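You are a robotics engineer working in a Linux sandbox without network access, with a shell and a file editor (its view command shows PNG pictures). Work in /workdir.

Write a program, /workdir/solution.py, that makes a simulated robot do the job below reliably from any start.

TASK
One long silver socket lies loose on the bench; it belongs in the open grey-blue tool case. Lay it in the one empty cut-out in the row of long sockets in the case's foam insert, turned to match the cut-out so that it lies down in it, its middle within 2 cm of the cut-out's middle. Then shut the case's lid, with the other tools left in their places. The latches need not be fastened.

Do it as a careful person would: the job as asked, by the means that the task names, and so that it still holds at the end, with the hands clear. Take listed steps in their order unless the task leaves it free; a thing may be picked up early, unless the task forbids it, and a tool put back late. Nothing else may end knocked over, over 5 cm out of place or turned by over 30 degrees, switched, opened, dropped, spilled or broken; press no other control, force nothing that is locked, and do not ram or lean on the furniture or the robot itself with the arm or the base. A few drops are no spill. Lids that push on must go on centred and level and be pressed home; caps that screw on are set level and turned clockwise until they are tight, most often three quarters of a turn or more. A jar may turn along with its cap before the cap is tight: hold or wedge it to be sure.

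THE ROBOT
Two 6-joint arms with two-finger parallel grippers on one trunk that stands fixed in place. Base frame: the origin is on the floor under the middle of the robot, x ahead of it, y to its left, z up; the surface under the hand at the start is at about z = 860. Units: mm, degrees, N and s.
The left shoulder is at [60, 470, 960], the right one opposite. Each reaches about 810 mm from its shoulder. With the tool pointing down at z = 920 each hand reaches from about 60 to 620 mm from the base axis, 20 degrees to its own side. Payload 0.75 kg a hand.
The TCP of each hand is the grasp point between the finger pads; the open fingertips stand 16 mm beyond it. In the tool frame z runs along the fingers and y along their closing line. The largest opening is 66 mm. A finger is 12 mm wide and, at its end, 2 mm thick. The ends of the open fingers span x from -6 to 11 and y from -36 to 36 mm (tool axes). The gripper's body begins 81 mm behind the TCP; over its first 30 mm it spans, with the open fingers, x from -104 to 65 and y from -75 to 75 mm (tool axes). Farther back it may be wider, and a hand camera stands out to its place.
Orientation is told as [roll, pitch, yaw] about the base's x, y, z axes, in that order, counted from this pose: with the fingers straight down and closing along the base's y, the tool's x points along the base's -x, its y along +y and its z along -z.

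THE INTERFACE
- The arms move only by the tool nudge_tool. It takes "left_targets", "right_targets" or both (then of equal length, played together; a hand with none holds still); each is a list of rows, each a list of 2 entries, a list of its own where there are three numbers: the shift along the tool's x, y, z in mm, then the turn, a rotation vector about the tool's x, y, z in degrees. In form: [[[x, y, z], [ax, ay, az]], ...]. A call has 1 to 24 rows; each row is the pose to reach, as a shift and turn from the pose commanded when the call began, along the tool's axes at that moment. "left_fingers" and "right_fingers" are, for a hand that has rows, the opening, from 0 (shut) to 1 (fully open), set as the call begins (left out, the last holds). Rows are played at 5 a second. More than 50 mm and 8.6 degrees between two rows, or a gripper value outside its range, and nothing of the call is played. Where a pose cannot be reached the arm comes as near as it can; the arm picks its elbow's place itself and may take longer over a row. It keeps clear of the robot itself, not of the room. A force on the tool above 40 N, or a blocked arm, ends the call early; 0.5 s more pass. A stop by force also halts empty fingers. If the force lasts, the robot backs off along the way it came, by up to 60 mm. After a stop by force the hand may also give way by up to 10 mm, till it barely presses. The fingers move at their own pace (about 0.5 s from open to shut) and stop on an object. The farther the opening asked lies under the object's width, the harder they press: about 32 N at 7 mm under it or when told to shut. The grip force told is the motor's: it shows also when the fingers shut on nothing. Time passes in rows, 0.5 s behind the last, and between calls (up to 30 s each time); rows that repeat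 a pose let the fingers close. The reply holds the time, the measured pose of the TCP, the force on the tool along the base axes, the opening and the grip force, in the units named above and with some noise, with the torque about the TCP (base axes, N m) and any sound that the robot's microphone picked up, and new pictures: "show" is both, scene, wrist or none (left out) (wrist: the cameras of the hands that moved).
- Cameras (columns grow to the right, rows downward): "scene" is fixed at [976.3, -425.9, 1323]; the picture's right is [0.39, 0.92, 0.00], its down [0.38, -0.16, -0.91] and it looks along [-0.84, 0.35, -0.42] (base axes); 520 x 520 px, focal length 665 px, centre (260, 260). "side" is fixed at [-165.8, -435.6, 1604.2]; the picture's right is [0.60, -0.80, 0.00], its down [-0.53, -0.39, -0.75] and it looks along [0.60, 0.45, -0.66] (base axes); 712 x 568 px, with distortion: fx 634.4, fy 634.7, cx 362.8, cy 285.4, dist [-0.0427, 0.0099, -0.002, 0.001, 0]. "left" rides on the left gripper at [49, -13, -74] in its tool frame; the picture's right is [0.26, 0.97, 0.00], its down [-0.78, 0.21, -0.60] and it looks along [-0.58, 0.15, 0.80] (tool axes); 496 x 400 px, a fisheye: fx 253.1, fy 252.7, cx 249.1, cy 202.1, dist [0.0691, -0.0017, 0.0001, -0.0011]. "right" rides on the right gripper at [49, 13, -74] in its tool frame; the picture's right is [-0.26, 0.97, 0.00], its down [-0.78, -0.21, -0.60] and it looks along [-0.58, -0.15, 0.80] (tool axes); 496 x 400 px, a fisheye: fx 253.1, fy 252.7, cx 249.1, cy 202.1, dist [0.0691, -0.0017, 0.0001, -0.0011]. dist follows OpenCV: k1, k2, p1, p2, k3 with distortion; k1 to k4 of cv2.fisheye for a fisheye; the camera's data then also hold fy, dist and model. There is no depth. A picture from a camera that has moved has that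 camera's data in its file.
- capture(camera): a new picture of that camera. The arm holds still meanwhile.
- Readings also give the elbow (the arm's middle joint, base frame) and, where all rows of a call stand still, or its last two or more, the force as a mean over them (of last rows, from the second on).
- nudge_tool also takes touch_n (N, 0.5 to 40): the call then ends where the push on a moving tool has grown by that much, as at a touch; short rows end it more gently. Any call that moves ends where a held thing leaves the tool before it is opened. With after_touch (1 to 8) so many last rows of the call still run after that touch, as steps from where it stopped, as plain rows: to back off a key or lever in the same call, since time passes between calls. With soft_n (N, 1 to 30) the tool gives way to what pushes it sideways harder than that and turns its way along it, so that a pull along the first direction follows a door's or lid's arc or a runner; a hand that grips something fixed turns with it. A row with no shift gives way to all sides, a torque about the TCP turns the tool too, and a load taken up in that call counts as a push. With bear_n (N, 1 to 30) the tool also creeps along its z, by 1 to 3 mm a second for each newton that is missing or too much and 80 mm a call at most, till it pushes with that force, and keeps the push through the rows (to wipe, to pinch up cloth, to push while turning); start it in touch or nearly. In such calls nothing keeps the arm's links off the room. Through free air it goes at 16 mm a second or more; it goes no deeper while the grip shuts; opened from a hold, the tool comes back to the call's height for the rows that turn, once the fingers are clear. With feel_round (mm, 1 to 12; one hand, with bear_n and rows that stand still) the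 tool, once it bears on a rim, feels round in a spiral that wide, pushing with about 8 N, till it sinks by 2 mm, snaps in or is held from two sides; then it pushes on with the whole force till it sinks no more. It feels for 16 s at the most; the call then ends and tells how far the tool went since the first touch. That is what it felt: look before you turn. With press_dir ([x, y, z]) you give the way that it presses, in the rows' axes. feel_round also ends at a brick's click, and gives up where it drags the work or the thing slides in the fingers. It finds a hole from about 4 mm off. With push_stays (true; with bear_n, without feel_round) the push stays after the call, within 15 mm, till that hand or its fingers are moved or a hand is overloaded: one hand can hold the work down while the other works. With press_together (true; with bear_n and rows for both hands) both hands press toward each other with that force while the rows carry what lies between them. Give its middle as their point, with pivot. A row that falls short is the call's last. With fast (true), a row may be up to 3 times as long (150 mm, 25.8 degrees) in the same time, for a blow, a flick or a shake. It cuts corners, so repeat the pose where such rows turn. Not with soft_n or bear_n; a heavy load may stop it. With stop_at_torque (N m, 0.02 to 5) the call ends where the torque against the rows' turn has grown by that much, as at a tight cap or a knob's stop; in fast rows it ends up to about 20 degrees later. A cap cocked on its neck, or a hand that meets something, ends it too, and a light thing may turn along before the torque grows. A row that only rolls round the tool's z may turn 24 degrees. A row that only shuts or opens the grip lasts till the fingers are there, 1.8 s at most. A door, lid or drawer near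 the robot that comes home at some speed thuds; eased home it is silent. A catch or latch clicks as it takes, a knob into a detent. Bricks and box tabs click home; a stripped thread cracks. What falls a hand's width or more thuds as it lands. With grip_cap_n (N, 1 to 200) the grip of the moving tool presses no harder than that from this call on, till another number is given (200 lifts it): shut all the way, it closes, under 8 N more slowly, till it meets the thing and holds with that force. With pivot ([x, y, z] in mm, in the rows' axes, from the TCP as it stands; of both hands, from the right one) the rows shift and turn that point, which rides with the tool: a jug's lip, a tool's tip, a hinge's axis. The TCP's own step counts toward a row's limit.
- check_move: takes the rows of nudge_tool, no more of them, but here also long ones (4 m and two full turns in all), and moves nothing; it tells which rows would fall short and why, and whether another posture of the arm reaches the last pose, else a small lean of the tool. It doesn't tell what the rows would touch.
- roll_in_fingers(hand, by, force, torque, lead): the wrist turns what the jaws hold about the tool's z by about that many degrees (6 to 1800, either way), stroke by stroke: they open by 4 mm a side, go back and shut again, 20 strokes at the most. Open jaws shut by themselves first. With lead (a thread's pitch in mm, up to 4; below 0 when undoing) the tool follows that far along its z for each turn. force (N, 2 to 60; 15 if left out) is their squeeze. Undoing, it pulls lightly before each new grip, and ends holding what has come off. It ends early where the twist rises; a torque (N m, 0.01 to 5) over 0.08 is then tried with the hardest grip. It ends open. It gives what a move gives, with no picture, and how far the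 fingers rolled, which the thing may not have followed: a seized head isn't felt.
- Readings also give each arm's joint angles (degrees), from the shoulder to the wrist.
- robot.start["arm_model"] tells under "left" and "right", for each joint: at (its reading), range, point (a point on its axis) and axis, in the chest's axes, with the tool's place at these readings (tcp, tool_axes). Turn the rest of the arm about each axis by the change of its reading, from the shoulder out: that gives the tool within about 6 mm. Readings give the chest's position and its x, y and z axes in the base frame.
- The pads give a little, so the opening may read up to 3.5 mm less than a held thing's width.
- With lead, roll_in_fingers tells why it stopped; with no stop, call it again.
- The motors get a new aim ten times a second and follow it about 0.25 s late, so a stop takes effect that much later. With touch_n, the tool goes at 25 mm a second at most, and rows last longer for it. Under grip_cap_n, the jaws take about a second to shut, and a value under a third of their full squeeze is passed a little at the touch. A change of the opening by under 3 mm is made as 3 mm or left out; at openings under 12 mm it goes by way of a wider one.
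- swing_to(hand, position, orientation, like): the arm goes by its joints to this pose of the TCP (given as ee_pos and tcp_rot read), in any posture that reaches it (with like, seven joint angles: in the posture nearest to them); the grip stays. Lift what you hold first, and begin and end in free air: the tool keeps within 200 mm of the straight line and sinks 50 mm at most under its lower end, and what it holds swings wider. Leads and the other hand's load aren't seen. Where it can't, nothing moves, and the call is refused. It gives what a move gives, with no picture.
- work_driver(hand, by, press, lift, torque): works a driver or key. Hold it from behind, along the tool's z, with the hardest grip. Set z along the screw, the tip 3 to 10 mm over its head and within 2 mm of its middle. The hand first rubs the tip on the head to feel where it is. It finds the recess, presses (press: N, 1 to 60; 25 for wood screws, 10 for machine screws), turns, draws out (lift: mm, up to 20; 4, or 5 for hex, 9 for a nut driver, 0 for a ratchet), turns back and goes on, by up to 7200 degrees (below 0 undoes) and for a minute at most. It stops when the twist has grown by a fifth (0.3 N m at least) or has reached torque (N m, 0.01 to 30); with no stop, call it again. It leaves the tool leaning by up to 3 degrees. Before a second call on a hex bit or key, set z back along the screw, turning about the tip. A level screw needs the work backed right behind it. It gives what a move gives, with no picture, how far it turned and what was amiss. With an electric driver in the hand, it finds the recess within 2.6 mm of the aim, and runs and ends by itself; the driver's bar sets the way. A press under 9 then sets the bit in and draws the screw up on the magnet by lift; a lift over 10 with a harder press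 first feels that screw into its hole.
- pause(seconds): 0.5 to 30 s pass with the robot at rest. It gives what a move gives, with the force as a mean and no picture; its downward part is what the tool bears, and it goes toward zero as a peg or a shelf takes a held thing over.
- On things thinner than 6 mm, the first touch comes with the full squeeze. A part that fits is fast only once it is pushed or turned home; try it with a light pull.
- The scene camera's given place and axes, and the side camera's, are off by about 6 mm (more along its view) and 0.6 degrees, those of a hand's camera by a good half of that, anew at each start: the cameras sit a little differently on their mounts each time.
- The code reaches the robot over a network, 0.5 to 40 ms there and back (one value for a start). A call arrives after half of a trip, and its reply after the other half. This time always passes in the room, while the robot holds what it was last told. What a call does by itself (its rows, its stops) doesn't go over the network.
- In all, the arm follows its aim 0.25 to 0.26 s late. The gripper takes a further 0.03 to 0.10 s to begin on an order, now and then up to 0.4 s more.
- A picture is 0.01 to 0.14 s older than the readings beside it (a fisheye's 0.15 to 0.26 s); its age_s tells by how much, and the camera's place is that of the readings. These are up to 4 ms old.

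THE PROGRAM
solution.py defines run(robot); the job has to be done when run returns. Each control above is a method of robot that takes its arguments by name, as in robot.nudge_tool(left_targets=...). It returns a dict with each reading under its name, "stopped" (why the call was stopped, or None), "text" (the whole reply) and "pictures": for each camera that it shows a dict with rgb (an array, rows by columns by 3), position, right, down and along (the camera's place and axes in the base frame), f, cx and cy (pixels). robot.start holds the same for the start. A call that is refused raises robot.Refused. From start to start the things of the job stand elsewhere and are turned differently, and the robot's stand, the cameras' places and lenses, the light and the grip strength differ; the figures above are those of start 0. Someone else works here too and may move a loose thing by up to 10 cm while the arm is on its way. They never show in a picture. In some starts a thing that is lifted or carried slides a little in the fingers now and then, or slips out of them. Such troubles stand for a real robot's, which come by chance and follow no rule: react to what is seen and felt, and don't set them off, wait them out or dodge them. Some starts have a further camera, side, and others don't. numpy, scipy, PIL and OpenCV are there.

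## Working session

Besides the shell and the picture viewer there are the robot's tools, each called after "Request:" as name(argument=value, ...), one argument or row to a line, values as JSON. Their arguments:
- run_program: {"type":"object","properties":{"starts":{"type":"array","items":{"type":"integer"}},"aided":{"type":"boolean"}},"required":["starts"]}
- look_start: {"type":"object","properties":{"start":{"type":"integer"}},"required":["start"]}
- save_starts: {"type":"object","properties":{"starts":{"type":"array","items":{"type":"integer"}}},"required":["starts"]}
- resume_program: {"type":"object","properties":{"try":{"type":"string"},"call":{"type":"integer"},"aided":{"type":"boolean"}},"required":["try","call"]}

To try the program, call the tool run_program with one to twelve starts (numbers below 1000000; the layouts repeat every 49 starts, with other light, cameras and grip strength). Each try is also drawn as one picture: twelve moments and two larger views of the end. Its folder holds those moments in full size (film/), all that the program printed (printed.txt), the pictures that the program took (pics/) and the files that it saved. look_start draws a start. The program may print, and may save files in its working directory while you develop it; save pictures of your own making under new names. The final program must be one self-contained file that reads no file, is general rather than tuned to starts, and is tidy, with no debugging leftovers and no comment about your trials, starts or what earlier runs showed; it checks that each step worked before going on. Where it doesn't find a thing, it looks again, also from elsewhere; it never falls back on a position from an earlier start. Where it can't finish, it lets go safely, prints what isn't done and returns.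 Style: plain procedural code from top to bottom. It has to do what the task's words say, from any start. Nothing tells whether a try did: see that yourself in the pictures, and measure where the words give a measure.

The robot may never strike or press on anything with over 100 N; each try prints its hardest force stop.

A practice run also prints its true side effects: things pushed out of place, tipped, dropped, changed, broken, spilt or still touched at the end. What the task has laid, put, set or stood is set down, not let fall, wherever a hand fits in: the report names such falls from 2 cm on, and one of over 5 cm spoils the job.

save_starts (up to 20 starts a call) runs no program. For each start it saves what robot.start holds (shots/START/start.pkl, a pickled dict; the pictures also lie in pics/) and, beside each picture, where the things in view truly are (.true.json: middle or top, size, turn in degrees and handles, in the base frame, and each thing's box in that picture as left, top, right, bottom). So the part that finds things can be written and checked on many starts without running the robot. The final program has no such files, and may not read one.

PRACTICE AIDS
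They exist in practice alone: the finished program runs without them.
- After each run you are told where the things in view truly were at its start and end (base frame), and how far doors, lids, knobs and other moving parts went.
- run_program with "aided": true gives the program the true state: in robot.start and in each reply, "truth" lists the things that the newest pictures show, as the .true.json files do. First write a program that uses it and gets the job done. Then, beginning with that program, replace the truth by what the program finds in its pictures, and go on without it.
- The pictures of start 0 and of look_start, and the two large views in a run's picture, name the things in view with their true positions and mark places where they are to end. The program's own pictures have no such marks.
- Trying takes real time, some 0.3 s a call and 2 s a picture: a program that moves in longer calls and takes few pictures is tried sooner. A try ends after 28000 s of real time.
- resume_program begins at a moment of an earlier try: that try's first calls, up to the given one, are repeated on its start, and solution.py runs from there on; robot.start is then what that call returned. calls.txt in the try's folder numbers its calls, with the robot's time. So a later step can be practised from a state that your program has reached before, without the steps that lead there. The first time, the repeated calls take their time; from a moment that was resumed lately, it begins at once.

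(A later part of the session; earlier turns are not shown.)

```bash
cd /workdir && cat src/d_*.py src/e_*.py
```

```text
# ---------------------------------------------------------------- keeping clear of the case

HAND_POINTS = np.vstack([
    lattice([-28, 0, 28], np.linspace(-76, 76, 7), [-105, -80]),
    lattice([-115, -85, -55], [-25, 25], [-140, -92]),
    lattice([45, 65], [-22, 0, 22], [-90, -65]),
    lattice([-32, 32], [-32, 32], [-130, -165, -200, -225])])
FINGER_POINTS = np.array([[x * wide, y * thick, z] for wide, thick, z in
                          ((27, 22, -62), (27, 22, -42), (18, 14, -20), (8, 3, TIP))
                          for x in (-1, 1) for y in (-1, 1)], float)


def to_case(case, points):
    return (points - case["origin"]) @ turn("z", case["yaw"])


def from_case(case, points):
    return points @ turn("z", case["yaw"]).T + case["origin"]


def case_distance(case, lid, points):
    """Distances of points from the case's base, and from its lid with the latches."""
    local = to_case(case, points)
    on_lid = (local - HINGE) @ turn("x", -lid)
    shell = box_distance(on_lid, [-CASE_HALF[0], -LID_LENGTH, 0], [CASE_HALF[0], 0, LID_DEPTH])
    latches = box_distance(on_lid, [-58, -LID_LENGTH - 20, 0], [58, -LID_LENGTH, LID_DEPTH])
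    return box_distance(local, [*-CASE_HALF - [0, 5], 0], [*CASE_HALF + [0, 5], RIM_Z + 3]), np.minimum(shell, latches)


def clearance(state, hand, joints, width=30.0, fingers_on=None):
    """The least distance of hand and forearm from the case and the bench, for an array of postures.

    fingers_on names what the fingers are meant to touch: the "bench", the "foam" or the "lid".
    As long as the case is not found, all that lies lower than its lid counts as in the way.
    """
    position, rot, elbow = forward(hand, joints)
    fingers = FINGER_POINTS + np.sign(FINGER_POINTS) * [0, width / 2, 0]
    points = np.vstack([fingers, HAND_POINTS]) @ np.swapaxes(rot, -1, -2) + position[..., None, :]
    forearm = np.linspace(elbow, position - WRIST_TO_TCP * rot[..., 2], 10, axis=-2)
    points = np.concatenate([points, forearm], -2)
    radius = np.where(np.arange(points.shape[-2]) >= points.shape[-2] - 10, 30.0, 0.0)
    bench = points[..., 2] - BENCH_Z
    if state["case"] is None:
        return (bench - 160 - radius).min(-1)
    base, lid = case_distance(state["case"], state["lid"], points)
    for distance in (bench, base, lid)[:(None, "bench", "foam", "lid").index(fingers_on)]:
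        distance[..., :len(fingers)] = np.inf
    return (np.minimum(np.minimum(base, bench) + 10, lid) - radius).min(-1)


def way_is_clear(state, hand, start, goal, width):
    """True if the straight joint move keeps a good distance, or at least as much as its ends have."""
    count = 3 + int((np.abs(goal - start) * [9, 9, 7, 3, 3, 2]).max() / 12)
    distance = clearance(state, hand, np.linspace(start, goal, count), width)
    steps = np.arange(count)
    needed = np.minimum(32.0, np.minimum(distance[0] - 3 + steps, distance[-1] - 3 + steps[::-1]))
    return bool((distance >= needed).all())


def retreats(state, hand, joints, width):
    """Postures above or beside this one that a straight joint move reaches, each with a cost."""
    position, rot, _ = forward(hand, joints)
    inward = unit((SHOULDER[hand] - position) * [1, 1, 0])
    across = np.cross(UP, inward)
    found = [(0.0, joints)]
    for rise, back, aside in lattice([0, 40, 80, 130, 180, 230], [0, 70, 150], [0, -70, 70]):
        for lean in (0, 10, 20, 35):
            via = inverse(hand, position + rise * UP + back * inward + aside * across,
                          from_rotvec(lean * across) @ rot)
            via[5] = joints[5] + wrap(via[5] - joints[5])
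            via[5] = np.clip(via[5], JOINT_LOW[5], JOINT_HIGH[5])
            if in_range(via) and (rise or back or aside):
                if clearance(state, hand, via, width) > 32 and way_is_clear(state, hand, joints, via, width):
                    found.append((rise + 0.3 * (back + abs(aside)), via))
                break
    return found


def travel(state, hand, goal, step=35.0):
    """Go to a posture round or over the case, as low as that is possible."""
    start, width = read_joints(state, hand), opening(state, hand)
    if way_is_clear(state, hand, start, goal, width):
        return follow(state, hand, [goal], step)
    pairs = itertools.product(retreats(state, hand, start, width), retreats(state, hand, goal, width))
    for (_, first), (_, second) in sorted(pairs, key=lambda pair: pair[0][0] + pair[1][0]):
        if way_is_clear(state, hand, first, second, width):
            return follow(state, hand, [first, second, goal], step)
    return False


# ---------------------------------------------------------------- what the things look like

SLOT_X = 26.5 * (np.arange(8) - 3.5)
SLOT_Y, SLOT_LENGTH = -20.4, 51.8
SLOT_RADII = np.array([8.8, 8.0, 7.5, 7.0, 6.4, 6.0, 6.0, 6.0])
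TOOL_CUTOUTS = [(-102.5, 16.2, 8.5, 22.3), (-102.5, 52.4, 26.9, 50.6), (56.4, 102.5, 30.7, 46.3)]
CHROME, FOAM, FLOOR, SHADE, WALL, RIM = 0.7, 0.0, -0.5, -0.7, -0.15, 0.8
TOOL_RODS = [((-42.8, 15.4, 12.4), 114.8, 2.8, CHROME), ((-94.0, 37.0, 17.2), 8.0, 10.0, 0.85),
             ((-60.0, 37.5, 14.4), 70.6, 10.8, -0.15), ((-18.0, 37.0, 17.7), 12.0, 8.0, 0.75),
             ((19.0, 36.4, 16.7), 61.6, 3.8, CHROME), ((78.7, 38.6, 14.5), 39.0, 4.4, 0.4),
             ((-43.2, 15.6, 22.4), 7.0, 4.6, 0.75)]


def hit_rod(eye, rays, middle, axis, length, radius):
    """Distances along the rays to a cylinder (inf where they miss), and its shade there if it is of chrome."""
    offset = eye - middle
    start, along = offset @ axis, rays @ axis + 1e-9
    square, half = 1 - along ** 2 + 1e-9, rays @ offset - along * start
    root = half ** 2 - square * (offset @ offset - start ** 2 - radius ** 2)
    side_in, side_out = [(-half + sign * np.sqrt(np.maximum(root, 0))) / square for sign in (-1, 1)]
    end_in, end_out = [(sign * np.sign(along) * length / 2 - start) / along for sign in (-1, 1)]
    enter = np.maximum(side_in, end_in)
    met = (root > 0) & (enter < np.minimum(side_out, end_out)) & (enter > 0)
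    height = offset[2] + side_in * rays[:, 2]
    mirrored = rays[:, 2] + np.where(end_in > side_in, 0, 2 * np.sqrt(np.maximum(root, 0)) * height / radius ** 2)
    return np.where(met, enter, np.inf), np.interp(mirrored, [-0.4, 0.2], [WALL, CHROME])


def at_height(eye, rays, height):
    """Distances along the rays to a level plane, and the points there."""
    distance = (height - eye[2]) / np.minimum(rays[..., 2], -1e-3)
    return distance, eye + rays * distance[..., None]


def outside_case(points):
    """Signed distance from the case's rounded outline."""
    return box_distance(points[..., :2], 13.0 - CASE_HALF, CASE_HALF - 13.0) - 13.0


def paint_case(eye, rays, empty):
    """Expected log brightness (NaN: anything) and distance along rays that look into the open case."""
    to_rim, on_rim = at_height(eye, rays, RIM_Z)
    to_foam, on_foam = at_height(eye, rays, FOAM_Z)
    on_floor = at_height(eye, rays, FLOOR_Z)[1]
    edge = outside_case(on_rim)
    inside = edge < -1.2
    value = np.where(inside & (outside_case(on_foam) < -1.2), FOAM, WALL)
    value[(edge > 0) & (outside_case(at_height(eye, rays, 3.0)[1]) > 0)] = FOAM
    value[(edge <= 0) & ~inside] = RIM
    distance = np.where(inside, to_foam, to_rim)
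    limit = to_foam.copy()
    slots = [(x - r - 0.6, x + r + 0.6, SLOT_Y - SLOT_LENGTH / 2, SLOT_Y + SLOT_LENGTH / 2)
             for x, r in zip(SLOT_X, SLOT_RADII)]
    for left, right, front, back in slots + TOOL_CUTOUTS:
        top, bottom = [(p[:, 0] > left) & (p[:, 0] < right) & (p[:, 1] > front) & (p[:, 1] < back)
                       for p in (on_foam, on_floor)]
        value[inside & top] = np.where(bottom, FLOOR, SHADE)[inside & top]
        limit[top] = np.inf
    limit[~inside] = to_rim[~inside]
    x_axis, y_axis = np.eye(3)[:2]
    rods = [((x, SLOT_Y, FLOOR_Z + r), SOCKET_LENGTH, r, CHROME, y_axis)
            for slot, (x, r) in enumerate(zip(SLOT_X, SLOT_RADII)) if slot != empty]
    for middle, length, radius, shade, axis in rods + [rod + (x_axis,) for rod in TOOL_RODS]:
        to_rod, mirrored = hit_rod(eye, rays, np.array(middle), axis, length, radius)
        seen = to_rod < limit
        value[seen] = mirrored[seen] if shade == CHROME else shade
        limit[seen] = distance[seen] = to_rod[seen]
    for x in (-48.0, 48.0):
        to_catch = hit_rod(eye, rays, np.array([x, -58.5, 19.0]), x_axis, 12.0, 2.0)[0]
        seen = (to_catch < np.inf) & (edge > 0) & (eye[1] < -40)
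        value[seen], distance[seen] = CHROME, to_catch[seen]
    value[(edge > 7) | (on_rim[:, 1] > CASE_HALF[1] - 2)] = np.nan
    return value, distance


# ---------------------------------------------------------------- pictures

def project(view, points):
    """Fisheye pixels of points in the base frame."""
    local = (points - view["eye"]) @ view["axes"]
    radius = np.hypot(local[..., 0], local[..., 1]) + 1e-9
    angle = np.arctan2(radius, local[..., 2])
    spread = angle * np.polyval([*view["dist"][::-1], 1.0], np.minimum(angle, 1.5) ** 2) / radius
    return local[..., :2] * spread[..., None] * view["focal"] + view["centre"]


def sample(view, points):
    """The picture's log brightness at a grid of points."""
    pixels = project(view, points).astype(np.float32)
    return cv2.remap(view["grey"], pixels, None, cv2.INTER_LINEAR, borderMode=cv2.BORDER_REPLICATE)


def is_seen(view, points):
    """1 for the points that fall on free pixels, else 0."""
    column, row = np.moveaxis(project(view, points).round().astype(int) + 1, -1, 0)
    free = np.pad(view["free"], 1).astype(np.float32)
    return free[np.clip(row, 0, free.shape[0] - 1), np.clip(column, 0, free.shape[1] - 1)]


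def outline_mask(view, points, margin):
    """The pixels that the convex hull of some points covers."""
    pairs = np.array(list(itertools.combinations(points, 2)))
    pixels = project(view, np.linspace(pairs[:, 0], pairs[:, 1], 7)).round().astype(np.int32)
    mask = np.zeros(view["free"].shape, np.uint8)
    hull = cv2.convexHull(pixels.reshape(-1, 2))
    cv2.fillConvexPoly(mask, hull, 1)
    cv2.polylines(mask, [hull], True, 1, 2 * margin + 1)
    return mask > 0


def make_lens(picture, position, rot):
    """A hand camera in its tool's frame, with the ray of each pixel."""
    left, _, right = np.linalg.svd(np.array([picture["right"], picture["down"], picture["along"]], float).T)
    lens = {"eye": (np.array(picture["position"]) - position) @ rot, "axes": rot.T @ left @ right,
            "focal": np.array([picture["f"], picture["fy"]]), "centre": np.array([picture["cx"], picture["cy"]]),
            "dist": np.array(picture["dist"])}
    height, breadth = picture["rgb"].shape[:2]
    flat = (np.dstack(np.meshgrid(np.arange(breadth), np.arange(height))) - lens["centre"]) / lens["focal"]
    radius = np.linalg.norm(flat, axis=-1) + 1e-9
    angles = np.linspace(0, 1.5, 300)
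    angle = np.interp(radius, angles * np.polyval([*lens["dist"][::-1], 1.0], angles ** 2), angles)
    return dict(lens, rays=np.dstack([flat * (np.sin(angle) / radius)[..., None], np.cos(angle)]), free=radius < 1.1)


def between_fingers(lens, width, margin):
    """The pixels that the fingers leave free."""
    free, fingers = lens["free"].copy(), FINGER_POINTS + np.sign(FINGER_POINTS) * [0, width / 2, 0]
    for side in (-1, 1):
        outer = fingers[fingers[:, 1] * side > 0]
        free &= ~outline_mask(lens, np.vstack([outer, outer * [1, 0, 1] + [0, side * width / 2, 0]]), margin)
    return free


def camera_pose(state, belief, hand, reported):
    """Where a hand's camera is at these joint readings, given a belief about the errors."""
    lens, (joint_error, mount_error) = state["lens"][hand], arm_errors(belief, hand)
    position, rot, _ = forward(hand, reported + joint_error)
    return position + rot @ (lens["eye"] + lens["axes"] @ mount_error), rot @ lens["axes"]


def look(state, hand):
    """A new picture of the hand's camera, as log brightness, with the camera's pose."""
    rgb = state["robot"].capture(camera=hand)["pictures"][hand]["rgb"]
    lens, reported = state["lens"][hand], inverse(hand, *reported_pose(state, hand))
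    eye, axes = camera_pose(state, state["belief"], hand, reported)
    return dict(lens, hand=hand, reported=reported, eye=eye, axes=axes, rgb=rgb,
                free=between_fingers(lens, opening(state, hand), 8), grey=np.log(rgb.mean(-1).astype(np.float32) + 6))


def band_pass(image, weight, sigma):
    """Detail of about that size, from the weighted pixels alone."""
    def blur(size):
        return cv2.GaussianBlur(image * weight, (0, 0), size) / (cv2.GaussianBlur(weight, (0, 0), size) + 1e-4)
    return blur(sigma) - blur(3 * sigma + 2)


def align(view, paint, reach, pose, leeway, blurs):
    """Shift and turn a model until it matches the picture; gives its pose and how well it correlates.

    The model lies within reach of its origin. leeway tells how far it may plausibly shift along and
    turn about its own axes; blurs are the sizes of detail to match, from coarse to fine.
    """
    origin, rot = pose
    moved, score = np.zeros(6), 0.0
    for blur in blurs:
        eye = (view["eye"] - origin) @ rot
        rays = view["rays"] @ (view["axes"].T @ rot)
        near = view["free"] & (eye @ eye - np.minimum(rays @ eye, 0) ** 2 < reach ** 2)
        model, distance = np.full(near.shape, np.nan, np.float32), np.zeros(near.shape)
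        model[near], distance[near] = paint(eye, rays[near])
        known = ~np.isnan(model)
        if known.sum() < 150:
            return pose, 0.0
        left, top, breadth, height = cv2.boundingRect(known.astype(np.uint8))
        box = np.s_[top:top + height, left:left + breadth]
        known, model = known[box], np.nan_to_num(model[box])
        weight = known.astype(np.float32)
        points = eye + rays[box][known] * distance[box][known][:, None]
        sigma = max(1.0, blur * view["focal"][0] / np.median(distance[box][known]))
        expected = band_pass(model, weight, sigma)
        slope = np.stack(np.gradient(expected)[::-1], -1)[known]
        expected = expected[known]
        pixels = project(view, points @ rot.T + origin)
        nudges = [points + 0.1 * axis for axis in np.eye(3)] + [points @ turn(axis, 0.1).T for axis in "xyz"]
        jacobian = np.stack([((project(view, nudged @ rot.T + origin) - pixels) * slope).sum(-1) / 0.1
                             for nudged in nudges], -1)
        where = np.zeros(known.shape + (2,), np.float32)
        for _ in range(5):
            where[known] = project(view, points @ rot.T + origin)
            seen = cv2.remap(view["grey"], where, None, cv2.INTER_LINEAR, borderMode=cv2.BORDER_REPLICATE)
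            level = np.median(seen[known & (model < 0.1)] if (model[known] < 0.1).any() else seen)
            seen = band_pass(np.clip(seen - level, -0.6, 0.8).astype(np.float32), weight, sigma)[known]
            score = seen @ expected / np.sqrt((seen @ seen) * (expected @ expected) + 1e-9)
            error = seen / max(seen @ expected / (expected @ expected + 1e-9), 0.4) - expected
            noise = 1.5 * np.median(np.abs(error)) + 0.01
            trust = 1 / (1 + (error / (3 * noise)) ** 2) / (noise ** 2 * 40 * sigma ** 2)
            step = -np.linalg.solve((jacobian.T * trust) @ jacobian + np.diag(np.power(leeway, -2.0)),
                                    (jacobian.T * trust) @ error + moved / np.square(leeway))
            moved += step
            origin, rot = origin + rot @ step[:3], rot @ from_rotvec(step[3:])
    return (origin, rot), float(score)
```

```bash
cd /workdir && cat src/f_*.py src/g_*.py
```

```text
# ---------------------------------------------------------------- finding the things

FOAM_POINTS = lattice(np.linspace(-100, 100, 9), np.linspace(-45, 45, 4), [FOAM_Z])


def top_view(view, height, low, high, step):
    """The picture laid on a level plane: brightness, what of it is seen, and the points."""
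    x, y = np.meshgrid(np.arange(low[0], high[0], step), np.arange(low[1], high[1], step))
    points = np.dstack([x, y, np.full(x.shape, height)])
    return sample(view, points), is_seen(view, points) * (unit(points - view["eye"])[..., 2] < -0.45), points


def case_patterns(step):
    """The open case from straight above, for all the ways that it can be turned."""
    x, y = np.meshgrid(*[np.arange(-125, 126, step)] * 2)
    eye = 3000.0 * UP
    rays = unit(np.dstack([x, y, 0 * x]) - eye).reshape(-1, 3)
    for yaw in range(-180, 180, 6):
        model = paint_case(eye, rays @ turn("z", yaw), None)[0].reshape(x.shape).astype(np.float32)
        weight = np.isfinite(model).astype(np.float32)
        pattern = band_pass(np.nan_to_num(model), weight, 3.0 / step) * weight
        yield yaw, pattern / np.linalg.norm(pattern)


def fit_case(view, pose, empty, blurs=(5, 3, 1.5, 0.8), leeway=(30, 30, 30, 6, 6, 6)):
    return align(view, lambda eye, rays: paint_case(eye, rays, empty), 135, pose, np.array(leeway), blurs)


def darkest_slot(view, pose):
    """Which cut-out of the row is empty, if the picture shows that plainly."""
    levels = []
    for x, radius in zip(SLOT_X, SLOT_RADII):
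        points = lattice(x + np.array([-2, 0, 2]), SLOT_Y + np.linspace(-16, 16, 9), [FLOOR_Z + 1.5 * radius])
        points = points @ pose[1].T + pose[0]
        levels.append(sample(view, points[None]).mean() if is_seen(view, points).mean() > 0.9 else np.inf)
    first, second = np.sort(levels)[:2]
    return int(np.argmin(levels)) if np.isfinite(levels).sum() >= 6 and second - first > 0.25 else None


def search_case(view):
    """The best match for the case in a picture, wherever it may lie."""
    step, guesses = 2.5, []
    patterns = list(case_patterns(step))
    for tilt in lattice([-5, 0, 5], [-5, 0, 5], [0]):
        lean = from_rotvec(tilt)
        leaned = dict(view, axes=lean @ view["axes"])
        grey, seen, points = top_view(leaned, BENCH_Z + FOAM_Z + 3, (80, -620), (760, 420), step)
        detail = band_pass(grey, seen, 3.0 / step) * seen
        detail /= np.sqrt(cv2.GaussianBlur(detail ** 2, (0, 0), 25 / step) + 0.003)
        for yaw, pattern in patterns:
            _, match, _, (column, row) = cv2.minMaxLoc(cv2.matchTemplate(detail, pattern, cv2.TM_CCORR))
            middle = points[row + len(pattern) // 2, column + len(pattern) // 2] - (FOAM_Z + 3) * UP
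            guesses.append((match, view["eye"] + (middle - view["eye"]) @ lean, lean.T @ turn("z", yaw)))
    guesses.sort(key=lambda guess: -guess[0])
    return max((fit_case(view, guess[1:], None, (4, 2.5)) for guess in guesses[:4]), key=lambda fit: fit[1])[0]


def learn_from_case(state, view, pose, noise):
    """Correct the belief about the arm and the case by one sighting, as a Kalman filter does."""
    origin, rot = (pose[0] - view["eye"]) @ view["axes"], view["axes"].T @ pose[1]

    def misfit(belief):
        eye, axes = camera_pose(state, belief, view["hand"], view["reported"])
        return np.r_[eye + axes @ origin - [*belief[18:20], BENCH_Z], to_rotvec(axes @ rot @ turn("z", -belief[20]))]

    belief, doubt = state["belief"], state["doubt"]
    for moved in (state["case"] is None, True):
        if moved:
            belief[18:] = *pose[0][:2], heading(pose[1][:, 0])
        doubt[18:, 18:] += np.eye(3) * (1e5 if moved else 0.1)
        error = misfit(belief)
        slope = np.stack([(misfit(belief + 0.01 * axis) - error) / 0.01 for axis in np.eye(21)], 1)
        weight = np.linalg.inv(slope @ doubt @ slope.T + np.diag(np.square(noise * np.array([2, 2, 2, 0.6, 0.6, 0.3]))))
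        if moved or error @ weight @ error < 40:
            break
    gain = doubt @ slope.T @ weight
    belief -= gain @ error
    doubt -= gain @ slope @ doubt
    state["case"] = {"origin": np.array([*belief[18:20], BENCH_Z]), "yaw": belief[20]}
    state["sightings"][view["hand"]] += 1
    view["eye"], view["axes"] = camera_pose(state, belief, view["hand"], view["reported"])


def case_pose(state):
    return state["case"]["origin"], turn("z", state["case"]["yaw"])


def sight_case(state, view):
    """Find the open case in a picture and learn from it; True if it shows well enough."""
    for known in ([True, False] if state["case"] else [False]):
        pose = fit_case(view, case_pose(state), state["empty"], (8, 5, 3))[0] if known else search_case(view)
        empty = darkest_slot(view, pose) if state["empty"] is None else state["empty"]
        pose, score = max((fit_case(view, pose, gap, (2.5, 1.5, 1.0)) for gap in {empty, None}), key=lambda fit: fit[1])
        share = is_seen(view, FOAM_POINTS @ pose[1].T + pose[0]).mean()
        debug("sight", view["hand"], known, empty, round(score, 2), round(share, 2), pose[0], to_rotvec(pose[1]))
        if score > 0.56 and share > 0.4:
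            state["empty"] = empty
            learn_from_case(state, view, pose, max(1.0, np.linalg.norm(pose[0] - view["eye"]) / 280) / share)
            return True
    return False


def refit_case(state, view):
    """The pose that the case has in this very picture, or None if it is not about where it is believed.

    The row of sockets also matches when it is one place out, so the fit starts from several places along it.
    """
    (origin, rot), leeway = case_pose(state), (8, 8, 4, 1, 1, 2)
    fits = [fit_case(view, (origin + shift * rot[:, 0], rot), state["empty"], (6, 4, 2, 1, 0.6), leeway)
            for shift in (0, -15, 15)]
    pose, score = max(fits, key=lambda fit: fit[1])
    debug("case", [round(fit[1], 2) for fit in fits], to_case(state["case"], pose[0]), to_rotvec(rot.T @ pose[1]))
    return pose if score > 0.45 else None


def lies_in_slot(view, pose, slot):
    """True if chrome fills the cut-out, no farther forward or back than in the others, in streaks that run along it.

    Seen from aside, a socket with one end up on the foam shows slanting streaks.
    """
    def grey(x, y):
        return sample(view, np.dstack([x, SLOT_Y + y, FOAM_Z + 0 * y]) @ pose[1].T + pose[0])

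    foam = np.percentile(grey(*np.meshgrid(SLOT_X[slot] + np.arange(-40, 40), np.arange(-29, 29))), 35)
    along, across = np.meshgrid(np.arange(-30, 30.1, 0.5), np.arange(-12, 12.1, 0.5))
    spans = []
    for x in SLOT_X[np.argsort(np.abs(SLOT_X - SLOT_X[slot]))[:3]]:
        bright = (grey(x + across, along) > foam + 0.3) & (np.abs(across) < 8)
        rows = along[0, bright.mean(0) > 0.12]
        if len(rows) < 90:
            return False
        spans.append([rows[0], rows[-1]])
    shift = (spans[0] - np.mean(spans[1:], 0)).mean()
    shine = np.array([grey(SLOT_X[slot] + across + along * np.radians(slant), along) for slant in range(-12, 13)])
    profiles = np.clip(shine - foam, 0.1, 1.2)[..., np.abs(along[0]) < 21].mean(-1)
    sharpness = (np.diff(profiles) ** 2).sum(-1)
    aside = np.average(across[:, 0], weights=profiles[12] - 0.099)
    debug("slot", np.argmax(sharpness) - 12, round(sharpness.max() / (sharpness[12] + 1e-9), 2), "shift", round(shift, 1), np.ravel(spans), "aside", round(aside, 1), "eye", (view["eye"] - pose[0]) @ pose[1])
    return abs(shift) < 1.8 and abs(aside) < 5 and sharpness.max() < 1.5 * sharpness[12]


def stray_in_case(view, pose, slot):
    """The pose of a socket that lies on top of the foam or the tools, from what is bright where it should be dark."""
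    eye, rays = (view["eye"] - pose[0]) @ pose[1], view["rays"] @ (view["axes"].T @ pose[1])
    model = paint_case(eye, rays.reshape(-1, 3), slot)[0].reshape(view["free"].shape)
    on_foam = at_height(eye, rays, FOAM_Z)[1]
    bare = ((model == FOAM) | (model <= FLOOR) & (on_foam[..., 1] < 7)) & (outside_case(on_foam) < -4)
    pixel = np.linalg.norm(eye) / view["focal"][0]
    bare = cv2.erode((bare & view["free"]).astype(np.uint8), np.ones((1 + 2 * int(1 + 1.2 / pixel),) * 2, np.uint8)) > 0
    if not bare.any():
        return None
    bright = bare & (view["grey"] > np.median(view["grey"][bare]) + 0.45)
    points = at_height(eye, rays[bright], FOAM_Z + SOCKET_RADIUS)[1]
    for _ in range(3):
        debug("stray area", round(len(points) * pixel ** 2))
        if len(points) * pixel ** 2 < 40:
            return None
        points = points[np.linalg.norm(points - np.median(points, 0), axis=1) < 36]
    axis = np.linalg.eigh(np.cov(points.T))[1][:, -1]
    along = np.percentile((points - points.mean(0)) @ axis, [2, 98]).mean()
    guess = pose[1] @ (points.mean(0) + along * axis) + pose[0], turn("z", heading(pose[1] @ axis))
    socket, score = fit_socket(view, guess, 7.0)
    debug("stray", (guess[0] - pose[0]) @ pose[1], round(heading(axis)), "fit", round(score, 2), (socket[0] - pose[0]) @ pose[1], round(heading(socket[1][:, 0] @ pose[1])))
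    return socket if score > 0.3 else guess


def without_case(view, pose, lid):
    """The view without the pixels that show the case."""
    base = lattice([-117, 117], [-62, 62], [0, RIM_Z])
    shell = lattice([-117, 117], [-LID_LENGTH - 22, 0], [-3, LID_DEPTH + 3]) @ turn("x", -lid).T + HINGE
    free = view["free"].copy()
    for corners in (base, shell):
        points = corners @ pose[1].T + pose[0]
        if (unit(points - view["eye"]) @ view["axes"][:, 2]).max() > 0.3:
            free &= ~outline_mask(view, points, 1)
    return dict(view, free=free)


def socket_guesses(view, low, high):
    """Places and headings where a patch of sharp detail, of a socket's size, lies alone on the bench."""
    step = 2.0
    detail = np.tanh(np.hypot(*np.gradient(cv2.GaussianBlur(view["grey"], (0, 0), 0.8))) / 0.12)
    detail, seen, points = top_view(dict(view, grey=cv2.blur(detail, (3, 3))), BENCH_Z + SOCKET_RADIUS, low, high, step)
    x, y = np.meshgrid(*[np.arange(-46, 47, step)] * 2)
    yaws, contrasts = np.arange(0, 180, 15), []
    for yaw in yaws:
        along, across = np.moveaxis(np.dstack([x, y]) @ turn("z", yaw)[:2, :2], -1, 0)
        means = []
        for ahead, aside, length in ((-13, 0, 26), (13, 0, 26), (0, -20, 44), (0, 20, 44), (-39, 0, 14), (39, 0, 14)):
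            box = ((np.abs(along - ahead) <= length / 2) & (np.abs(across - aside) <= 7.5)).astype(np.float32)
            share, total = [cv2.filter2D(image, -1, box / box.sum(), borderType=cv2.BORDER_CONSTANT)
                            for image in (seen, detail * seen)]
            means.append(np.where(share > (0.7 if len(means) < 2 else 0.15), total / (share + 1e-4), np.nan))
        contrasts.append(np.nan_to_num(np.minimum(*means[:2]) - np.fmax.reduce(means[2:])))
    contrast = np.max(contrasts, axis=0)
    rows, columns = np.nonzero((contrast > 0.08) & (contrast >= cv2.dilate(contrast, np.ones((17, 17), np.uint8))))
    order = np.argsort(-contrast[rows, columns])[:8]
    return [(points[row, column], turn("z", yaws[np.argmax([layer[row, column] for layer in contrasts])]))
            for row, column in zip(rows[order], columns[order])]


def match_outline(view, middle, axis, reach):
    """Seek a socket's outline within reach along and across its axis; gives a score and where its middle shows.

    Chrome may be brighter or darker than what lies behind it, so edges count either way. The flanks, the
    ends and streaks between them all have to show, and edges just outside the outline count against it.
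    """
    offset = view["eye"] - middle
    across = np.cross(axis, offset)
    pixel = np.linalg.norm(offset) / view["focal"][0]
    step = 0.6 * pixel

    def grid(half_length, half_width):
        return np.meshgrid(*[step * np.arange(-(half // step), half // step + 1) for half in (half_length, half_width)])

    s, t = grid(44, 14)
    bulge = np.minimum(np.abs(np.sign(s) * SOCKET_LENGTH / 2 - offset @ axis) / np.linalg.norm(across), 1.5)
    side = np.abs(t) - SOCKET_RADIUS
    end = np.abs(s) - SOCKET_LENGTH / 2 - bulge * np.sqrt(np.maximum(SOCKET_RADIUS ** 2 - t ** 2, 0))
    gap, core, inside = 1 + 1.5 * pixel, side < -2, (side < -3) & (end < -3)
    on = np.exp(-np.square([side, end]) / (0.2 + pixel ** 2)) * [end < -1, core]
    off = [(side > gap) & (end < 0) | (side < 1) & (end > gap + 2), core & (end > gap) & (end < 8)]
    s, t = grid(44 + reach[0], 14 + reach[1])
    points = middle + s[..., None] * axis + t[..., None] * unit(across)
    grey, free = sample(view, points), is_seen(view, points)
    edges = [np.abs(np.gradient(cv2.GaussianBlur(grey, (0, 0), blur_along, sigmaY=blur_across), axis=way))
             for way, (blur_along, blur_across) in enumerate([(2.0 / step, 1.0), (1.0, 1.0 / step)])]
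    flanks, ends, streaks = [
        cv2.matchTemplate(np.tanh(edges[way] / 0.045) * free, pattern.astype(np.float32), cv2.TM_CCORR).clip(0)
        for way, pattern in ((0, on[0] / on[0].sum() - off[0] / off[0].sum()),
                             (1, on[1] / on[1].sum() - off[1] / off[1].sum()), (0, inside / inside.sum()))]
    score = np.sqrt(flanks * ends) * np.minimum(streaks / 0.45, 1)
    _, best, _, (column, row) = cv2.minMaxLoc(score)
    return best, points[row + side.shape[0] // 2, column + side.shape[1] // 2]


def fit_socket(view, pose, reach=14.0):
    """The pose of a lying socket at the height of a guess, and its score."""
    middle, yaw = pose[0], heading(pose[1][:, 0])
    for twists, within in ((np.arange(-16, 17, 4), reach), (np.arange(-3, 4), 3.0)):
        fits = [match_outline(view, middle, turn("z", yaw + twist)[:, 0], (within, within)) for twist in twists]
        best = np.argmax([fit[0] for fit in fits] - 0.002 * np.abs(twists))
        middle, yaw = at_height(view["eye"], fits[best][1] - view["eye"], middle[2])[1], yaw + twists[best]
    return (middle, turn("z", yaw)), fits[best][0]


def range_by_length(view, pose):
    """The pose of a socket that is seen from its side, moved along the line of sight until its length matches."""
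    middles = pose[0] + np.outer(np.arange(-18, 19, 2), unit(pose[0] - view["eye"]))
    fits = [match_outline(view, middle, pose[1][:, 0], (3.0, 3.0)) for middle in middles]
    return fits[np.argmax(np.convolve([fit[0] for fit in fits], [1, 2, 1], "same"))][1], pose[1]


def front_edge(view):
    """The x of the bench's near edge, if the picture shows it: the farthest long line across the robot's front."""
    step = 2.0
    grey, seen, points = top_view(view, BENCH_Z, (140, view["eye"][1] - 260), (400, view["eye"][1] + 260), step)
    seen = cv2.erode(seen, np.ones((7, 7), np.uint8))
    slope = np.abs(np.gradient(cv2.GaussianBlur(grey, (0, 0), 1.5), axis=1))
    lines = cv2.dilate(np.minimum(slope, 0.1), np.ones((1, 3), np.uint8)) * seen
    strength = np.where(seen.sum(0) > 150 / step, lines.sum(0) / (seen.sum(0) + 1e-6), 0)
    debug("edge", round(float(strength.max()), 3), points[0, np.argmax(strength), 0])
    if strength.max() < 0.05:
        return None
    return points[0, np.flatnonzero(strength > 0.8 * strength.max())[-1], 0]
# ---------------------------------------------------------------- choosing where to look and how to grip

GRIP_DEPTH = 11.0
PITCHES = np.arange(-45, 46, 5)
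SIDE_OPENING, NARROW_OPENING = 36.0, 24.0


def viewpoints(state, hand, points, distance, sides=(UP,)):
    """Postures from which the hand's camera sees the points, the best first.

    A view from one of the given sides is preferred, and one that differs from those that this hand has had.
    """
    lens = state["lens"][hand]
    free = cv2.erode(between_fingers(lens, FULL_OPENING, 8).astype(np.uint8), np.ones((25, 25), np.uint8), borderValue=0)
    rots = tool_down(*lattice(range(-180, 180, 15), range(-40, 51, 10), range(-45, 46, 15)).T)
    aim = rots @ unit(np.array([-0.14, 0.0, 1.0]))
    eyes = points.mean(0) - distance * aim
    positions = eyes - rots @ lens["eye"]
    joints = inverse(hand, positions, rots)
    usable = in_range(joints, -4)
    rots, aim, eyes, positions, joints = [values[usable] for values in (rots, aim, eyes, positions, joints)]
    share = is_seen(dict(lens, free=free), (points - positions[:, None]) @ rots).mean(-1)
    if state["case"]:
        sight_lines = np.linspace(points + 15 * UP, eyes[:, None], 40, axis=-2)
        share *= (case_distance(state["case"], state["lid"], sight_lines)[1].min(-1) > 4).mean(-1)
    cost = 80 * (1 - share) + 0.6 * len(sides) * np.degrees(np.arccos((-aim @ np.transpose(sides)).max(-1)))
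    cost += 0.03 * np.abs(joints - read_joints(state, hand)).sum(-1)
    for earlier in state["looked"][hand][-3:]:
        cost += 0.5 * np.maximum(70 - np.linalg.norm(joints - earlier, axis=-1), 0)
    usable = (share > 0.5) & (aim[:, 2] < -0.6) & (clearance(state, hand, joints, FULL_OPENING) > 40)
    return joints[usable][np.argsort(cost[usable])]


def look_at(state, hand, points, distance, sides=(UP,)):
    """Take the hand's camera to where it sees the points and look; None if there is no such place."""
    for joints in viewpoints(state, hand, points, distance, sides)[:4]:
        if travel(state, hand, joints):
            state["looked"][hand].append(joints)
            return look(state, hand)
    return None


def grip_options(state, hand, places, rolls, width, fingers_on):
    """The best tool rotation, and its cost, for each place (x, y, z, yaw of the tool's x) and each pitch."""
    places = np.reshape(places, (-1, 1, 1, 4))
    flip, roll = lattice([0, 180], rolls).T
    yaw, pitch, roll = np.broadcast_arrays(places[..., 3] + flip, PITCHES[:, None], roll)
    rot = tool_down(yaw, pitch, roll)
    cost = 0.2 * np.abs(pitch) + 0.15 * np.maximum(pitch, 0) + 0.5 * np.maximum(np.abs(pitch) - 25, 0) + 0.1 * roll ** 2
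    for back in (GRIP_DEPTH, GRIP_DEPTH + 55):
        joints = inverse(hand, places[..., :3] - back * rot[..., 2], rot)
        margin = np.minimum(joints - JOINT_LOW, JOINT_HIGH - joints).min(-1)
        cost = np.where(margin > 1, cost + 0.8 * np.maximum(12 - margin, 0), np.inf)
        cost += 0.1 * np.maximum(80 - joints[..., 2], 0)
        possible = np.isfinite(cost)
        room = clearance(state, hand, joints[possible], width, fingers_on)
        cost[possible] += np.where(room > 10, np.maximum(30 - room, 0), np.inf)
    return cost.min(-1), np.take_along_axis(rot, np.argmin(cost, -1)[..., None, None, None], 2)[:, :, 0]


def slot_middle(state):
    """The middle of a socket that lies in the empty cut-out."""
    return from_case(state["case"], np.array([SLOT_X[state["empty"]], SLOT_Y, FLOOR_Z + SOCKET_RADIUS]))


def relay_spots(state, middle):
    """Places and headings on the free bench where the socket could be set down, each with a cost."""
    near = min(middle[0], state["case"]["origin"][0]) if state["edge"] is None else state["edge"] + 55
    spots = lattice(near + np.array([0, 25, 55, 90]), np.arange(-200, 230, 30), [BENCH_Z + SOCKET_RADIUS], range(0, 180, 20))
    gap = np.minimum(*case_distance(state["case"], state["lid"], spots[:, :3]))
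    cost = 0.03 * np.linalg.norm(spots[:, :3] - middle, axis=1) + 0.3 * np.maximum(near + 50 - spots[:, 0], 0)
    return spots[gap > 50], (cost + 0.3 * np.maximum(80 - gap, 0))[gap > 50]


def in_case(state, socket):
    return outside_case(to_case(state["case"], socket[0])) < 0


def plan_move(state, socket):
    """The best way to move the socket on: into its cut-out, or to a spot from where that can be done.

    Gives the hand, whether it grips the ends, its opening, the tool's rotation at both places, and the
    spot, if any. A socket that lies askew in the case goes to the bench first, to be gripped afresh.
    """
    here = np.array([*socket[0], heading(socket[1][:, 0])])
    slot = [*slot_middle(state), state["case"]["yaw"] + 90]
    stray = in_case(state, socket)
    width, ground = (NARROW_OPENING, "foam") if stray else (SIDE_OPENING, "bench")
    plans, takes, lays = [], {}, {}
    for hand in HANDS:
        lay_cost, lay = grip_options(state, hand, slot, (-15, -8, 0, 8, 15), NARROW_OPENING, "foam")
        lays[hand] = lay_cost[0]
        take_cost, take = takes[hand] = grip_options(state, hand, here, (-10, -5, 0, 5, 10), width, ground)
        pitch = np.argmin(take_cost[0] + lays[hand])
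        plans.append({"cost": np.inf if stray else take_cost[0, pitch] + lays[hand][pitch], "hand": hand, "spot": None,
                      "endwise": False, "width": width, "take": take[0, pitch], "leave": lay[0, pitch]})
    if min(plan["cost"] for plan in plans) > 35:
        spots, spot_cost = relay_spots(state, socket[0])
        sideways = {hand: grip_options(state, hand, spots, (-10, 0, 10), SIDE_OPENING, "bench") for hand in HANDS}
        onward = 25 + spot_cost + np.min([(sideways[hand][0] + lays[hand]).min(1) for hand in HANDS], 0)
        change = np.abs(PITCHES[:, None] - PITCHES)
        for hand, endwise in itertools.product(HANDS, {False, not stray}):
            (take_cost, take), (leave_cost, leave) = takes[hand], sideways[hand]
            if endwise:
                take_cost, take = grip_options(state, hand, here + [0, 0, 0, 90], [0], FULL_OPENING, "bench")
                leave_cost, leave = grip_options(state, hand, spots + [0, 0, 0, 90], [0], FULL_OPENING, "bench")
            extra = 15 + 0.1 * change if endwise else np.where(change <= 5, change, np.inf)
            total = take_cost.T + extra + (leave_cost + onward[:, None])[:, None]
            spot, first, second = np.unravel_index(np.argmin(total), total.shape)
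            plans.append({"cost": total.min(), "hand": hand, "spot": spots[spot, :3], "endwise": endwise,
                          "width": FULL_OPENING if endwise else width,
                          "take": take[0, first], "leave": leave[spot, second]})
    plan = min(plans, key=lambda plan: plan["cost"])
    if plan["cost"] == np.inf:
        raise GiveUp("no hand can take the socket where it lies")
    return plan
```

```bash
cd /workdir && cat src/h_*.py src/i_*.py
```

```text
# ---------------------------------------------------------------- looking round

FARTHEST = 540.0
SEARCH_PLACES = [(330, 120), (420, 160), (350, 280), (320, -40), (350, -200), (350, -380), (460, 20), (460, -250)]


def park(hand):
    """The posture in which a hand waits on its own side."""
    return inverse(hand, np.array([300.0, 0.9 * SHOULDER[hand][1], 1130.0]), tool_down(180))


def use_hand(state, hand):
    """Take the other hand out of the way."""
    other = HANDS[1 - HANDS.index(hand)]
    if np.abs(read_joints(state, other) - park(other)).max() > 10 and not travel(state, other, park(other)):
        raise GiveUp("the %s arm cannot get out of the way" % other)


def patch(x, y, size):
    return lattice(x + np.array([-size, 0, size]), y + np.array([-size, 0, size]), [BENCH_Z])


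def find_case(state):
    """Look over the bench until the case is seen."""
    for x, y in ((400, -200), (400, -40), (480, -300), (320, -300), (400, 100), (500, -100), (300, -50), (400, 280)):
        hand = "left" if y > 0 else "right"
        use_hand(state, hand)
        view = look_at(state, hand, patch(x, y, 70), 380)
        if view and sight_case(state, view):
            return
    raise GiveUp("the open case was not found")


def study_case(state, hand):
    """Look at the case from several sides, which shows this arm's errors and the empty cut-out."""
    for distance in (330, 280, 240, 400, 300):
        points = from_case(state["case"], FOAM_POINTS)
        if state["sightings"][hand] >= 3 and state["empty"] is not None:
            return
        if len(viewpoints(state, hand, points, distance)):
            use_hand(state, hand)
            view = look_at(state, hand, points, distance)
            if view:
                sight_case(state, view)


def view_into_case(state, hand, slants):
    """A picture of the open case, slanting so much along the row, and the case's pose in it."""
    for distance, viewer in itertools.product((230, 300, 380), sorted(HANDS, key=lambda other: other != hand)):
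        points = from_case(state["case"], FOAM_POINTS)
        sides = unit(UP + np.outer(slants, case_pose(state)[1][:, 0]))
        if len(viewpoints(state, viewer, points, distance, sides)):
            use_hand(state, viewer)
            view = look_at(state, viewer, points, distance, sides)
            row = slot_middle(state) + lattice([-35, 0, 35], [-28, 28], [0]) @ case_pose(state)[1].T
            if view and sight_case(state, view) and is_seen(view, row).all():
                return view, fit_case(view, case_pose(state), None, (4, 2.5, 1.5, 1.0))[0]
    raise GiveUp("the inside of the case cannot be seen")


def inspect_case(state, hand):
    """Gives whether the socket lies in its cut-out, and else its pose if it lies elsewhere in the case.

    It has to look right from both sides, since from one side a tilt and a twist can hide each other.
    """
    slot = state["empty"]
    view, pose = view_into_case(state, hand, [0.6, -0.6])
    side = np.sign((view["eye"] - pose[0]) @ pose[1][:, 0])
    if lies_in_slot(view, pose, slot) and lies_in_slot(*view_into_case(state, view["hand"], [-0.6 * side]), slot):
        return True, None
    return False, stray_in_case(*view_into_case(state, hand, [0.0]), slot)


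def bench_sockets(state, view, guesses, least=0.36):
    """The matches for a loose socket on the bench that score at least so much, the best first."""
    fits = [fit_socket(view, guess) for guess in guesses]
    debug("socket", view["hand"], [(round(fit[1], 2), fit[0][0][:2], round(heading(fit[0][1][:, 0]))) for fit in fits if fit[1] > 0.3])
    return [socket for socket, score in sorted(fits, key=lambda fit: -fit[1])
            if score > least and socket[0][0] > (state["edge"] or 0) + 4 and not in_case(state, socket)]


def socket_near(state, view, socket, least):
    """The socket in a picture, if it lies near where it is expected."""
    if in_case(state, socket):
        pose = refit_case(state, view)
        return pose and stray_in_case(view, pose, state["empty"])
    view = without_case(view, case_pose(state), state["lid"])
    guesses = socket_guesses(view, socket[0][:2] - 110, socket[0][:2] + 110)
    near = [guess for guess in guesses if np.linalg.norm(guess[0] - socket[0]) < 60]
    return next(iter(bench_sockets(state, view, [socket] + near[:3], least)), None)


def find_socket(state, places):
    """Look at these places and behind the lid for the loose socket, and confirm it by a second, closer look."""
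    behind_lid = from_case(state["case"], lattice([-60, 60], [150], [0]))
    for x, y in [*places, *behind_lid[:, :2]]:
        hand = "left" if y > 0 else "right"
        use_hand(state, hand)
        view = look_at(state, hand, patch(x, y, 70), 330)
        if not view:
            continue
        view = without_case(view, case_pose(state), state["lid"])
        if state["edge"] is None and state["sightings"][hand] > 1:
            state["edge"] = front_edge(view)
        guesses = socket_guesses(view, ((state["edge"] or 220) - 40, y - 330), (600, y + 330))
        for guess in [guess for guess in bench_sockets(state, view, guesses) if guess[0][0] < FARTHEST][:2]:
            view = look_at(state, hand, patch(*guess[0][:2], 25), 220)
            socket = view and socket_near(state, view, guess, 0.36)
            if socket:
                return socket
    raise GiveUp("the loose socket was not found")


# ---------------------------------------------------------------- moving the socket

def feel_down(state, hand, direction, depth):
    """Move along a downward direction in small steps until the TCP no longer sinks; True at such a touch."""
    start, rot = read_pose(state, hand)
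    sunk = 0.0
    for aim in np.arange(3.5, depth + 7, 3.5):
        follow(state, hand, [inverse(hand, start - aim * direction / direction[2], rot)], learn=False)
        before, sunk = sunk, start[2] - read_pose(state, hand)[0][2]
        if aim - sunk > 4 and sunk - before < 1.2:
            debug("touch", round(sunk, 1), "of", aim, state["reading"][hand + "_ft_force"])
            return True
    return False


def back_off(state, hand, distance):
    position, rot = read_pose(state, hand)
    return follow(state, hand, [inverse(hand, position - distance * rot[:, 2], rot)], 15.0)


def ease_up(state, hand):
    """Stop pressing, by commanding the middle of the span in which friction holds each joint where it is."""
    play(state, hand, [inverse(hand, *reported_pose(state, hand)) - state["lag"][hand].mean(0)] * 2)


def holds(state, plan):
    width = SOCKET_LENGTH if plan["endwise"] else 2 * SOCKET_RADIUS
    return width - 5 < opening(state, plan["hand"]) < width + 4


def fingertip_height(state, hand):
    position, rot = read_pose(state, hand)
    tips = lattice([-6, 8], np.array([-1, 1]) * (opening(state, hand) / 2 + 1), [TIP])
    return (position + tips @ rot.T)[:, 2].min()


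def camera_place(state, hand):
    return camera_pose(state, state["belief"], hand, inverse(hand, *reported_pose(state, hand)))[0]


def level_with_fingertips(state, hand, socket):
    """The socket's pose moved along the line of sight, so that it lies on what the fingertips touch."""
    eye = camera_place(state, hand)
    return at_height(eye, socket[0] - eye, fingertip_height(state, hand) + SOCKET_RADIUS)[1], socket[1]


def socket_ahead(state, plan, socket):
    """The socket as the approaching hand sees it, or None."""
    view = look(state, plan["hand"])
    seen = socket_near(state, view, socket, 0.25)
    if seen and unit(view["eye"] - seen[0])[2] < 0.5:
        seen = seen[0], socket[1]  # So flat a view does not tell how the socket is turned.
    return range_by_length(view, seen) if seen and plan["endwise"] else seen


def come_astride(state, plan, socket):
    """Bring the open fingers down on both sides of the socket, by sight and at last by touch.

    Gives where the socket was last seen, and whether the fingers are in place.
    """
    hand, rot, endwise = plan["hand"], plan["take"], plan["endwise"]
    # Of leaning fingertips only the low corners reach down to the socket's ends.
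    aim = np.array([8.5 * max(-rot[2, 0], 0) if endwise else 0, 0, GRIP_DEPTH])
    if not travel(state, hand, inverse(hand, socket[0] - rot @ (aim + [0, 0, 55]), rot)):
        return socket, False
    for back, touch in ((25, False), (12, True), (6, True), (6, True)):
        # Once the fingers are down at the socket's ends they hide them, so the last sighting has to do.
        seen = socket if endwise and back == 6 else socket_ahead(state, plan, socket)
        if not seen:
            return None, False
        twist = wrap(heading(seen[1][:, 0]) - heading(socket[1][:, 0]), 180)
        if np.linalg.norm(seen[0] - socket[0]) > 30 or abs(twist) > 20:
            return seen, False
        socket, rot = seen, turn("z", twist) @ rot
        position, facing = read_pose(state, hand)
        miss = (socket[0] - position) @ facing - aim
        debug("astride", back, miss, round(twist), socket[0])
        if back == 6 and abs(miss[0]) < (3 if endwise else 5) and abs(miss[1]) < 5:
            return socket, True
        if back == 6:
            back_off(state, hand, 8)
        if not settle(state, hand, socket[0] - rot @ (aim + [0, 0, back]), rot, 1.5):
            return socket, False
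        if touch and not feel_down(state, hand, rot[:, 2], 28):
            return socket, False
        if touch and in_case(state, socket):
            return socket, True
        if touch and not endwise:
            socket = level_with_fingertips(state, hand, socket)
    return socket, False


def pick_up(state, plan, socket):
    """Grip the socket and lift it. Gives where it was last seen, and its pose in the tool if it is held."""
    hand = plan["hand"]
    use_hand(state, hand)
    set_fingers(state, hand, plan["width"])
    socket, astride = come_astride(state, plan, socket)
    if astride:
        ease_up(state, hand)
        set_fingers(state, hand, 0)
        if not plan["endwise"]:
            socket = level_with_fingertips(state, hand, socket)
        debug("gripped", opening(state, hand), (socket[0] - read_pose(state, hand)[0]) @ read_pose(state, hand)[1])
        if not holds(state, plan):
            set_fingers(state, hand, plan["width"])
    position, rot = read_pose(state, hand)
    back_off(state, hand, 35)
    if not astride:
        return socket, None
    if not holds(state, plan):
        return None, None
    along = rot[:, 1] if plan["endwise"] else rot[:, 0]
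    return socket, ((socket[0] - position) @ rot * [1, 0, 1], rot.T @ turn("z", heading(along)))


def set_down(state, plan, held, spot, rot):
    """Put the socket on the bench. Gives where it should lie, or None if it was not put there."""
    hand, goal = plan["hand"], spot - rot @ held[0]
    arrived = (travel(state, hand, inverse(hand, goal - 45 * rot[:, 2], rot))
               and follow(state, hand, [inverse(hand, goal - 18 * rot[:, 2], rot)], 15.0)
               and holds(state, plan) and feel_down(state, hand, rot[:, 2], 45) and holds(state, plan))
    if not arrived:
        return None
    ease_up(state, hand)
    position, rot = read_pose(state, hand)
    set_fingers(state, hand, FULL_OPENING if plan["endwise"] else 30)
    back_off(state, hand, 55)
    middle = position + rot @ held[0]
    return np.array([*middle[:2], BENCH_Z + SOCKET_RADIUS]), turn("z", heading(rot @ held[1][:, 0]))


def held_and_case(state, hand, held):
    """From one picture: the socket's pose in the tool, and the pose of the case (None if it is not there)."""
    view = look(state, hand)
    position, rot = read_pose(state, hand)
    unmasked = dict(view, free=state["lens"][hand]["free"])
    middle, axis = position + rot @ held[0], rot @ held[1][:, 0]
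    stayed, slid = [match_outline(unmasked, middle, axis, (reach, 2.0)) for reach in (1.5, 12.0)]
    score, point = slid if slid[0] > max(stayed[0] + 0.1, 0.42) else stayed
    debug("held", opening(state, hand), round(stayed[0], 2), (stayed[1] - position) @ rot, round(slid[0], 2), (slid[1] - position) @ rot)
    if score > 0.35:
        held = (point - position) @ rot * [1, 0.6, 1], held[1]
    corners = (lattice([-28, 28], [-8, 8], [-8, 8]) @ held[1].T + held[0]) @ rot.T + position
    return held, refit_case(state, dict(view, free=view["free"] & ~outline_mask(view, corners, 2)))


def lower_to_foam(state, plan, held):
    """Bring the socket down on the foam over its cut-out, a few millimetres short of the far end.

    Gives the direction toward that end, which is the one away from the shoulder, or None if it failed.
    """
    hand, rot = plan["hand"], plan["leave"]
    if not travel(state, hand, inverse(hand, slot_middle(state) - (GRIP_DEPTH + 50) * rot[:, 2], rot)):
        return None
    for height, tolerance in ((21, 2.0), (13, 1.0), (13, 0.8)):
        held, case = held_and_case(state, hand, held)
        if not (case and holds(state, plan)):
            return None
        on_foam = case[0] + case[1] @ [SLOT_X[state["empty"]], SLOT_Y, FOAM_Z + SOCKET_RADIUS]
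        away = case[1][:, 1] * np.sign(case[1][:, 1] @ (on_foam - SHOULDER[hand]))
        rot = turn("z", wrap(heading(away) - heading(rot @ held[1][:, 0]), 180)) @ rot
        goal = on_foam - 4 * away - rot @ held[0]
        hover = goal + height * UP - 1.5 * away
        debug("dip", "move", (hover - read_pose(state, hand)[0]) @ case[1])
        if not settle(state, hand, hover, rot, tolerance):
            return None
    if SABOTAGE and sabotage(state, hand, hover, rot, away): return None
    sight = on_foam - camera_place(state, hand)
    for last in (False, False, True):
        if not (feel_down(state, hand, -UP, 24) and holds(state, plan)):
            return None
        # A touch higher or lower than expected shows by how much the depth was misjudged along the line of sight.
        miss = read_pose(state, hand)[0] - goal
        beyond = (miss - np.clip(miss[2], -5, 5) * sight / sight[2]) @ away
        debug("down", miss @ case[1], round(beyond, 1))
        if abs(beyond) < 2.5 and miss[2] < 7 or last:
            return away
        hover -= (beyond if miss[2] < 7 else -3) * away
        if not settle(state, hand, hover, rot, 1.0):
            return None


def slide_home(state, hand, away):
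    """Let the socket's far end tip into the cut-out, grip it lightly, slide it up to the end wall and let go."""
    ease_up(state, hand)
    set_fingers(state, hand, 21)
    debug("open"); look(state, hand)
    set_fingers(state, hand, 10)
    position, rot = read_pose(state, hand)
    follow(state, hand, [inverse(hand, position + 9 * away - UP, rot)], 3.0, learn=False)
    debug("slid", (read_pose(state, hand)[0] - position) @ np.c_[np.cross(away, UP), away, UP], opening(state, hand))
    set_fingers(state, hand, 22)
    state["doubt"][18:, 18:] += np.diag([25.0, 25.0, 1.0])
    back_off(state, hand, 50)


def move_socket(state, plan, socket):
    """Carry out one planned move. Gives where the socket should lie then, or None if it has to be looked for.

    A socket that cannot be brought to its goal goes back to where it was.
    """
    hand, laid = plan["hand"], None
    seen, held = pick_up(state, plan, socket)
    if not held:
        return seen
    if plan["spot"] is None:
        away = lower_to_foam(state, plan, held)
        if away is not None:
            slide_home(state, hand, away)
    else:
        laid = set_down(state, plan, held, plan["spot"], plan["leave"])
    if holds(state, plan):
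        view_into_case(state, hand, [0.0])
        laid = set_down(state, plan, held, socket[0], plan["take"])
    if holds(state, plan):
        raise GiveUp("the socket could not be put down")
    return laid
```

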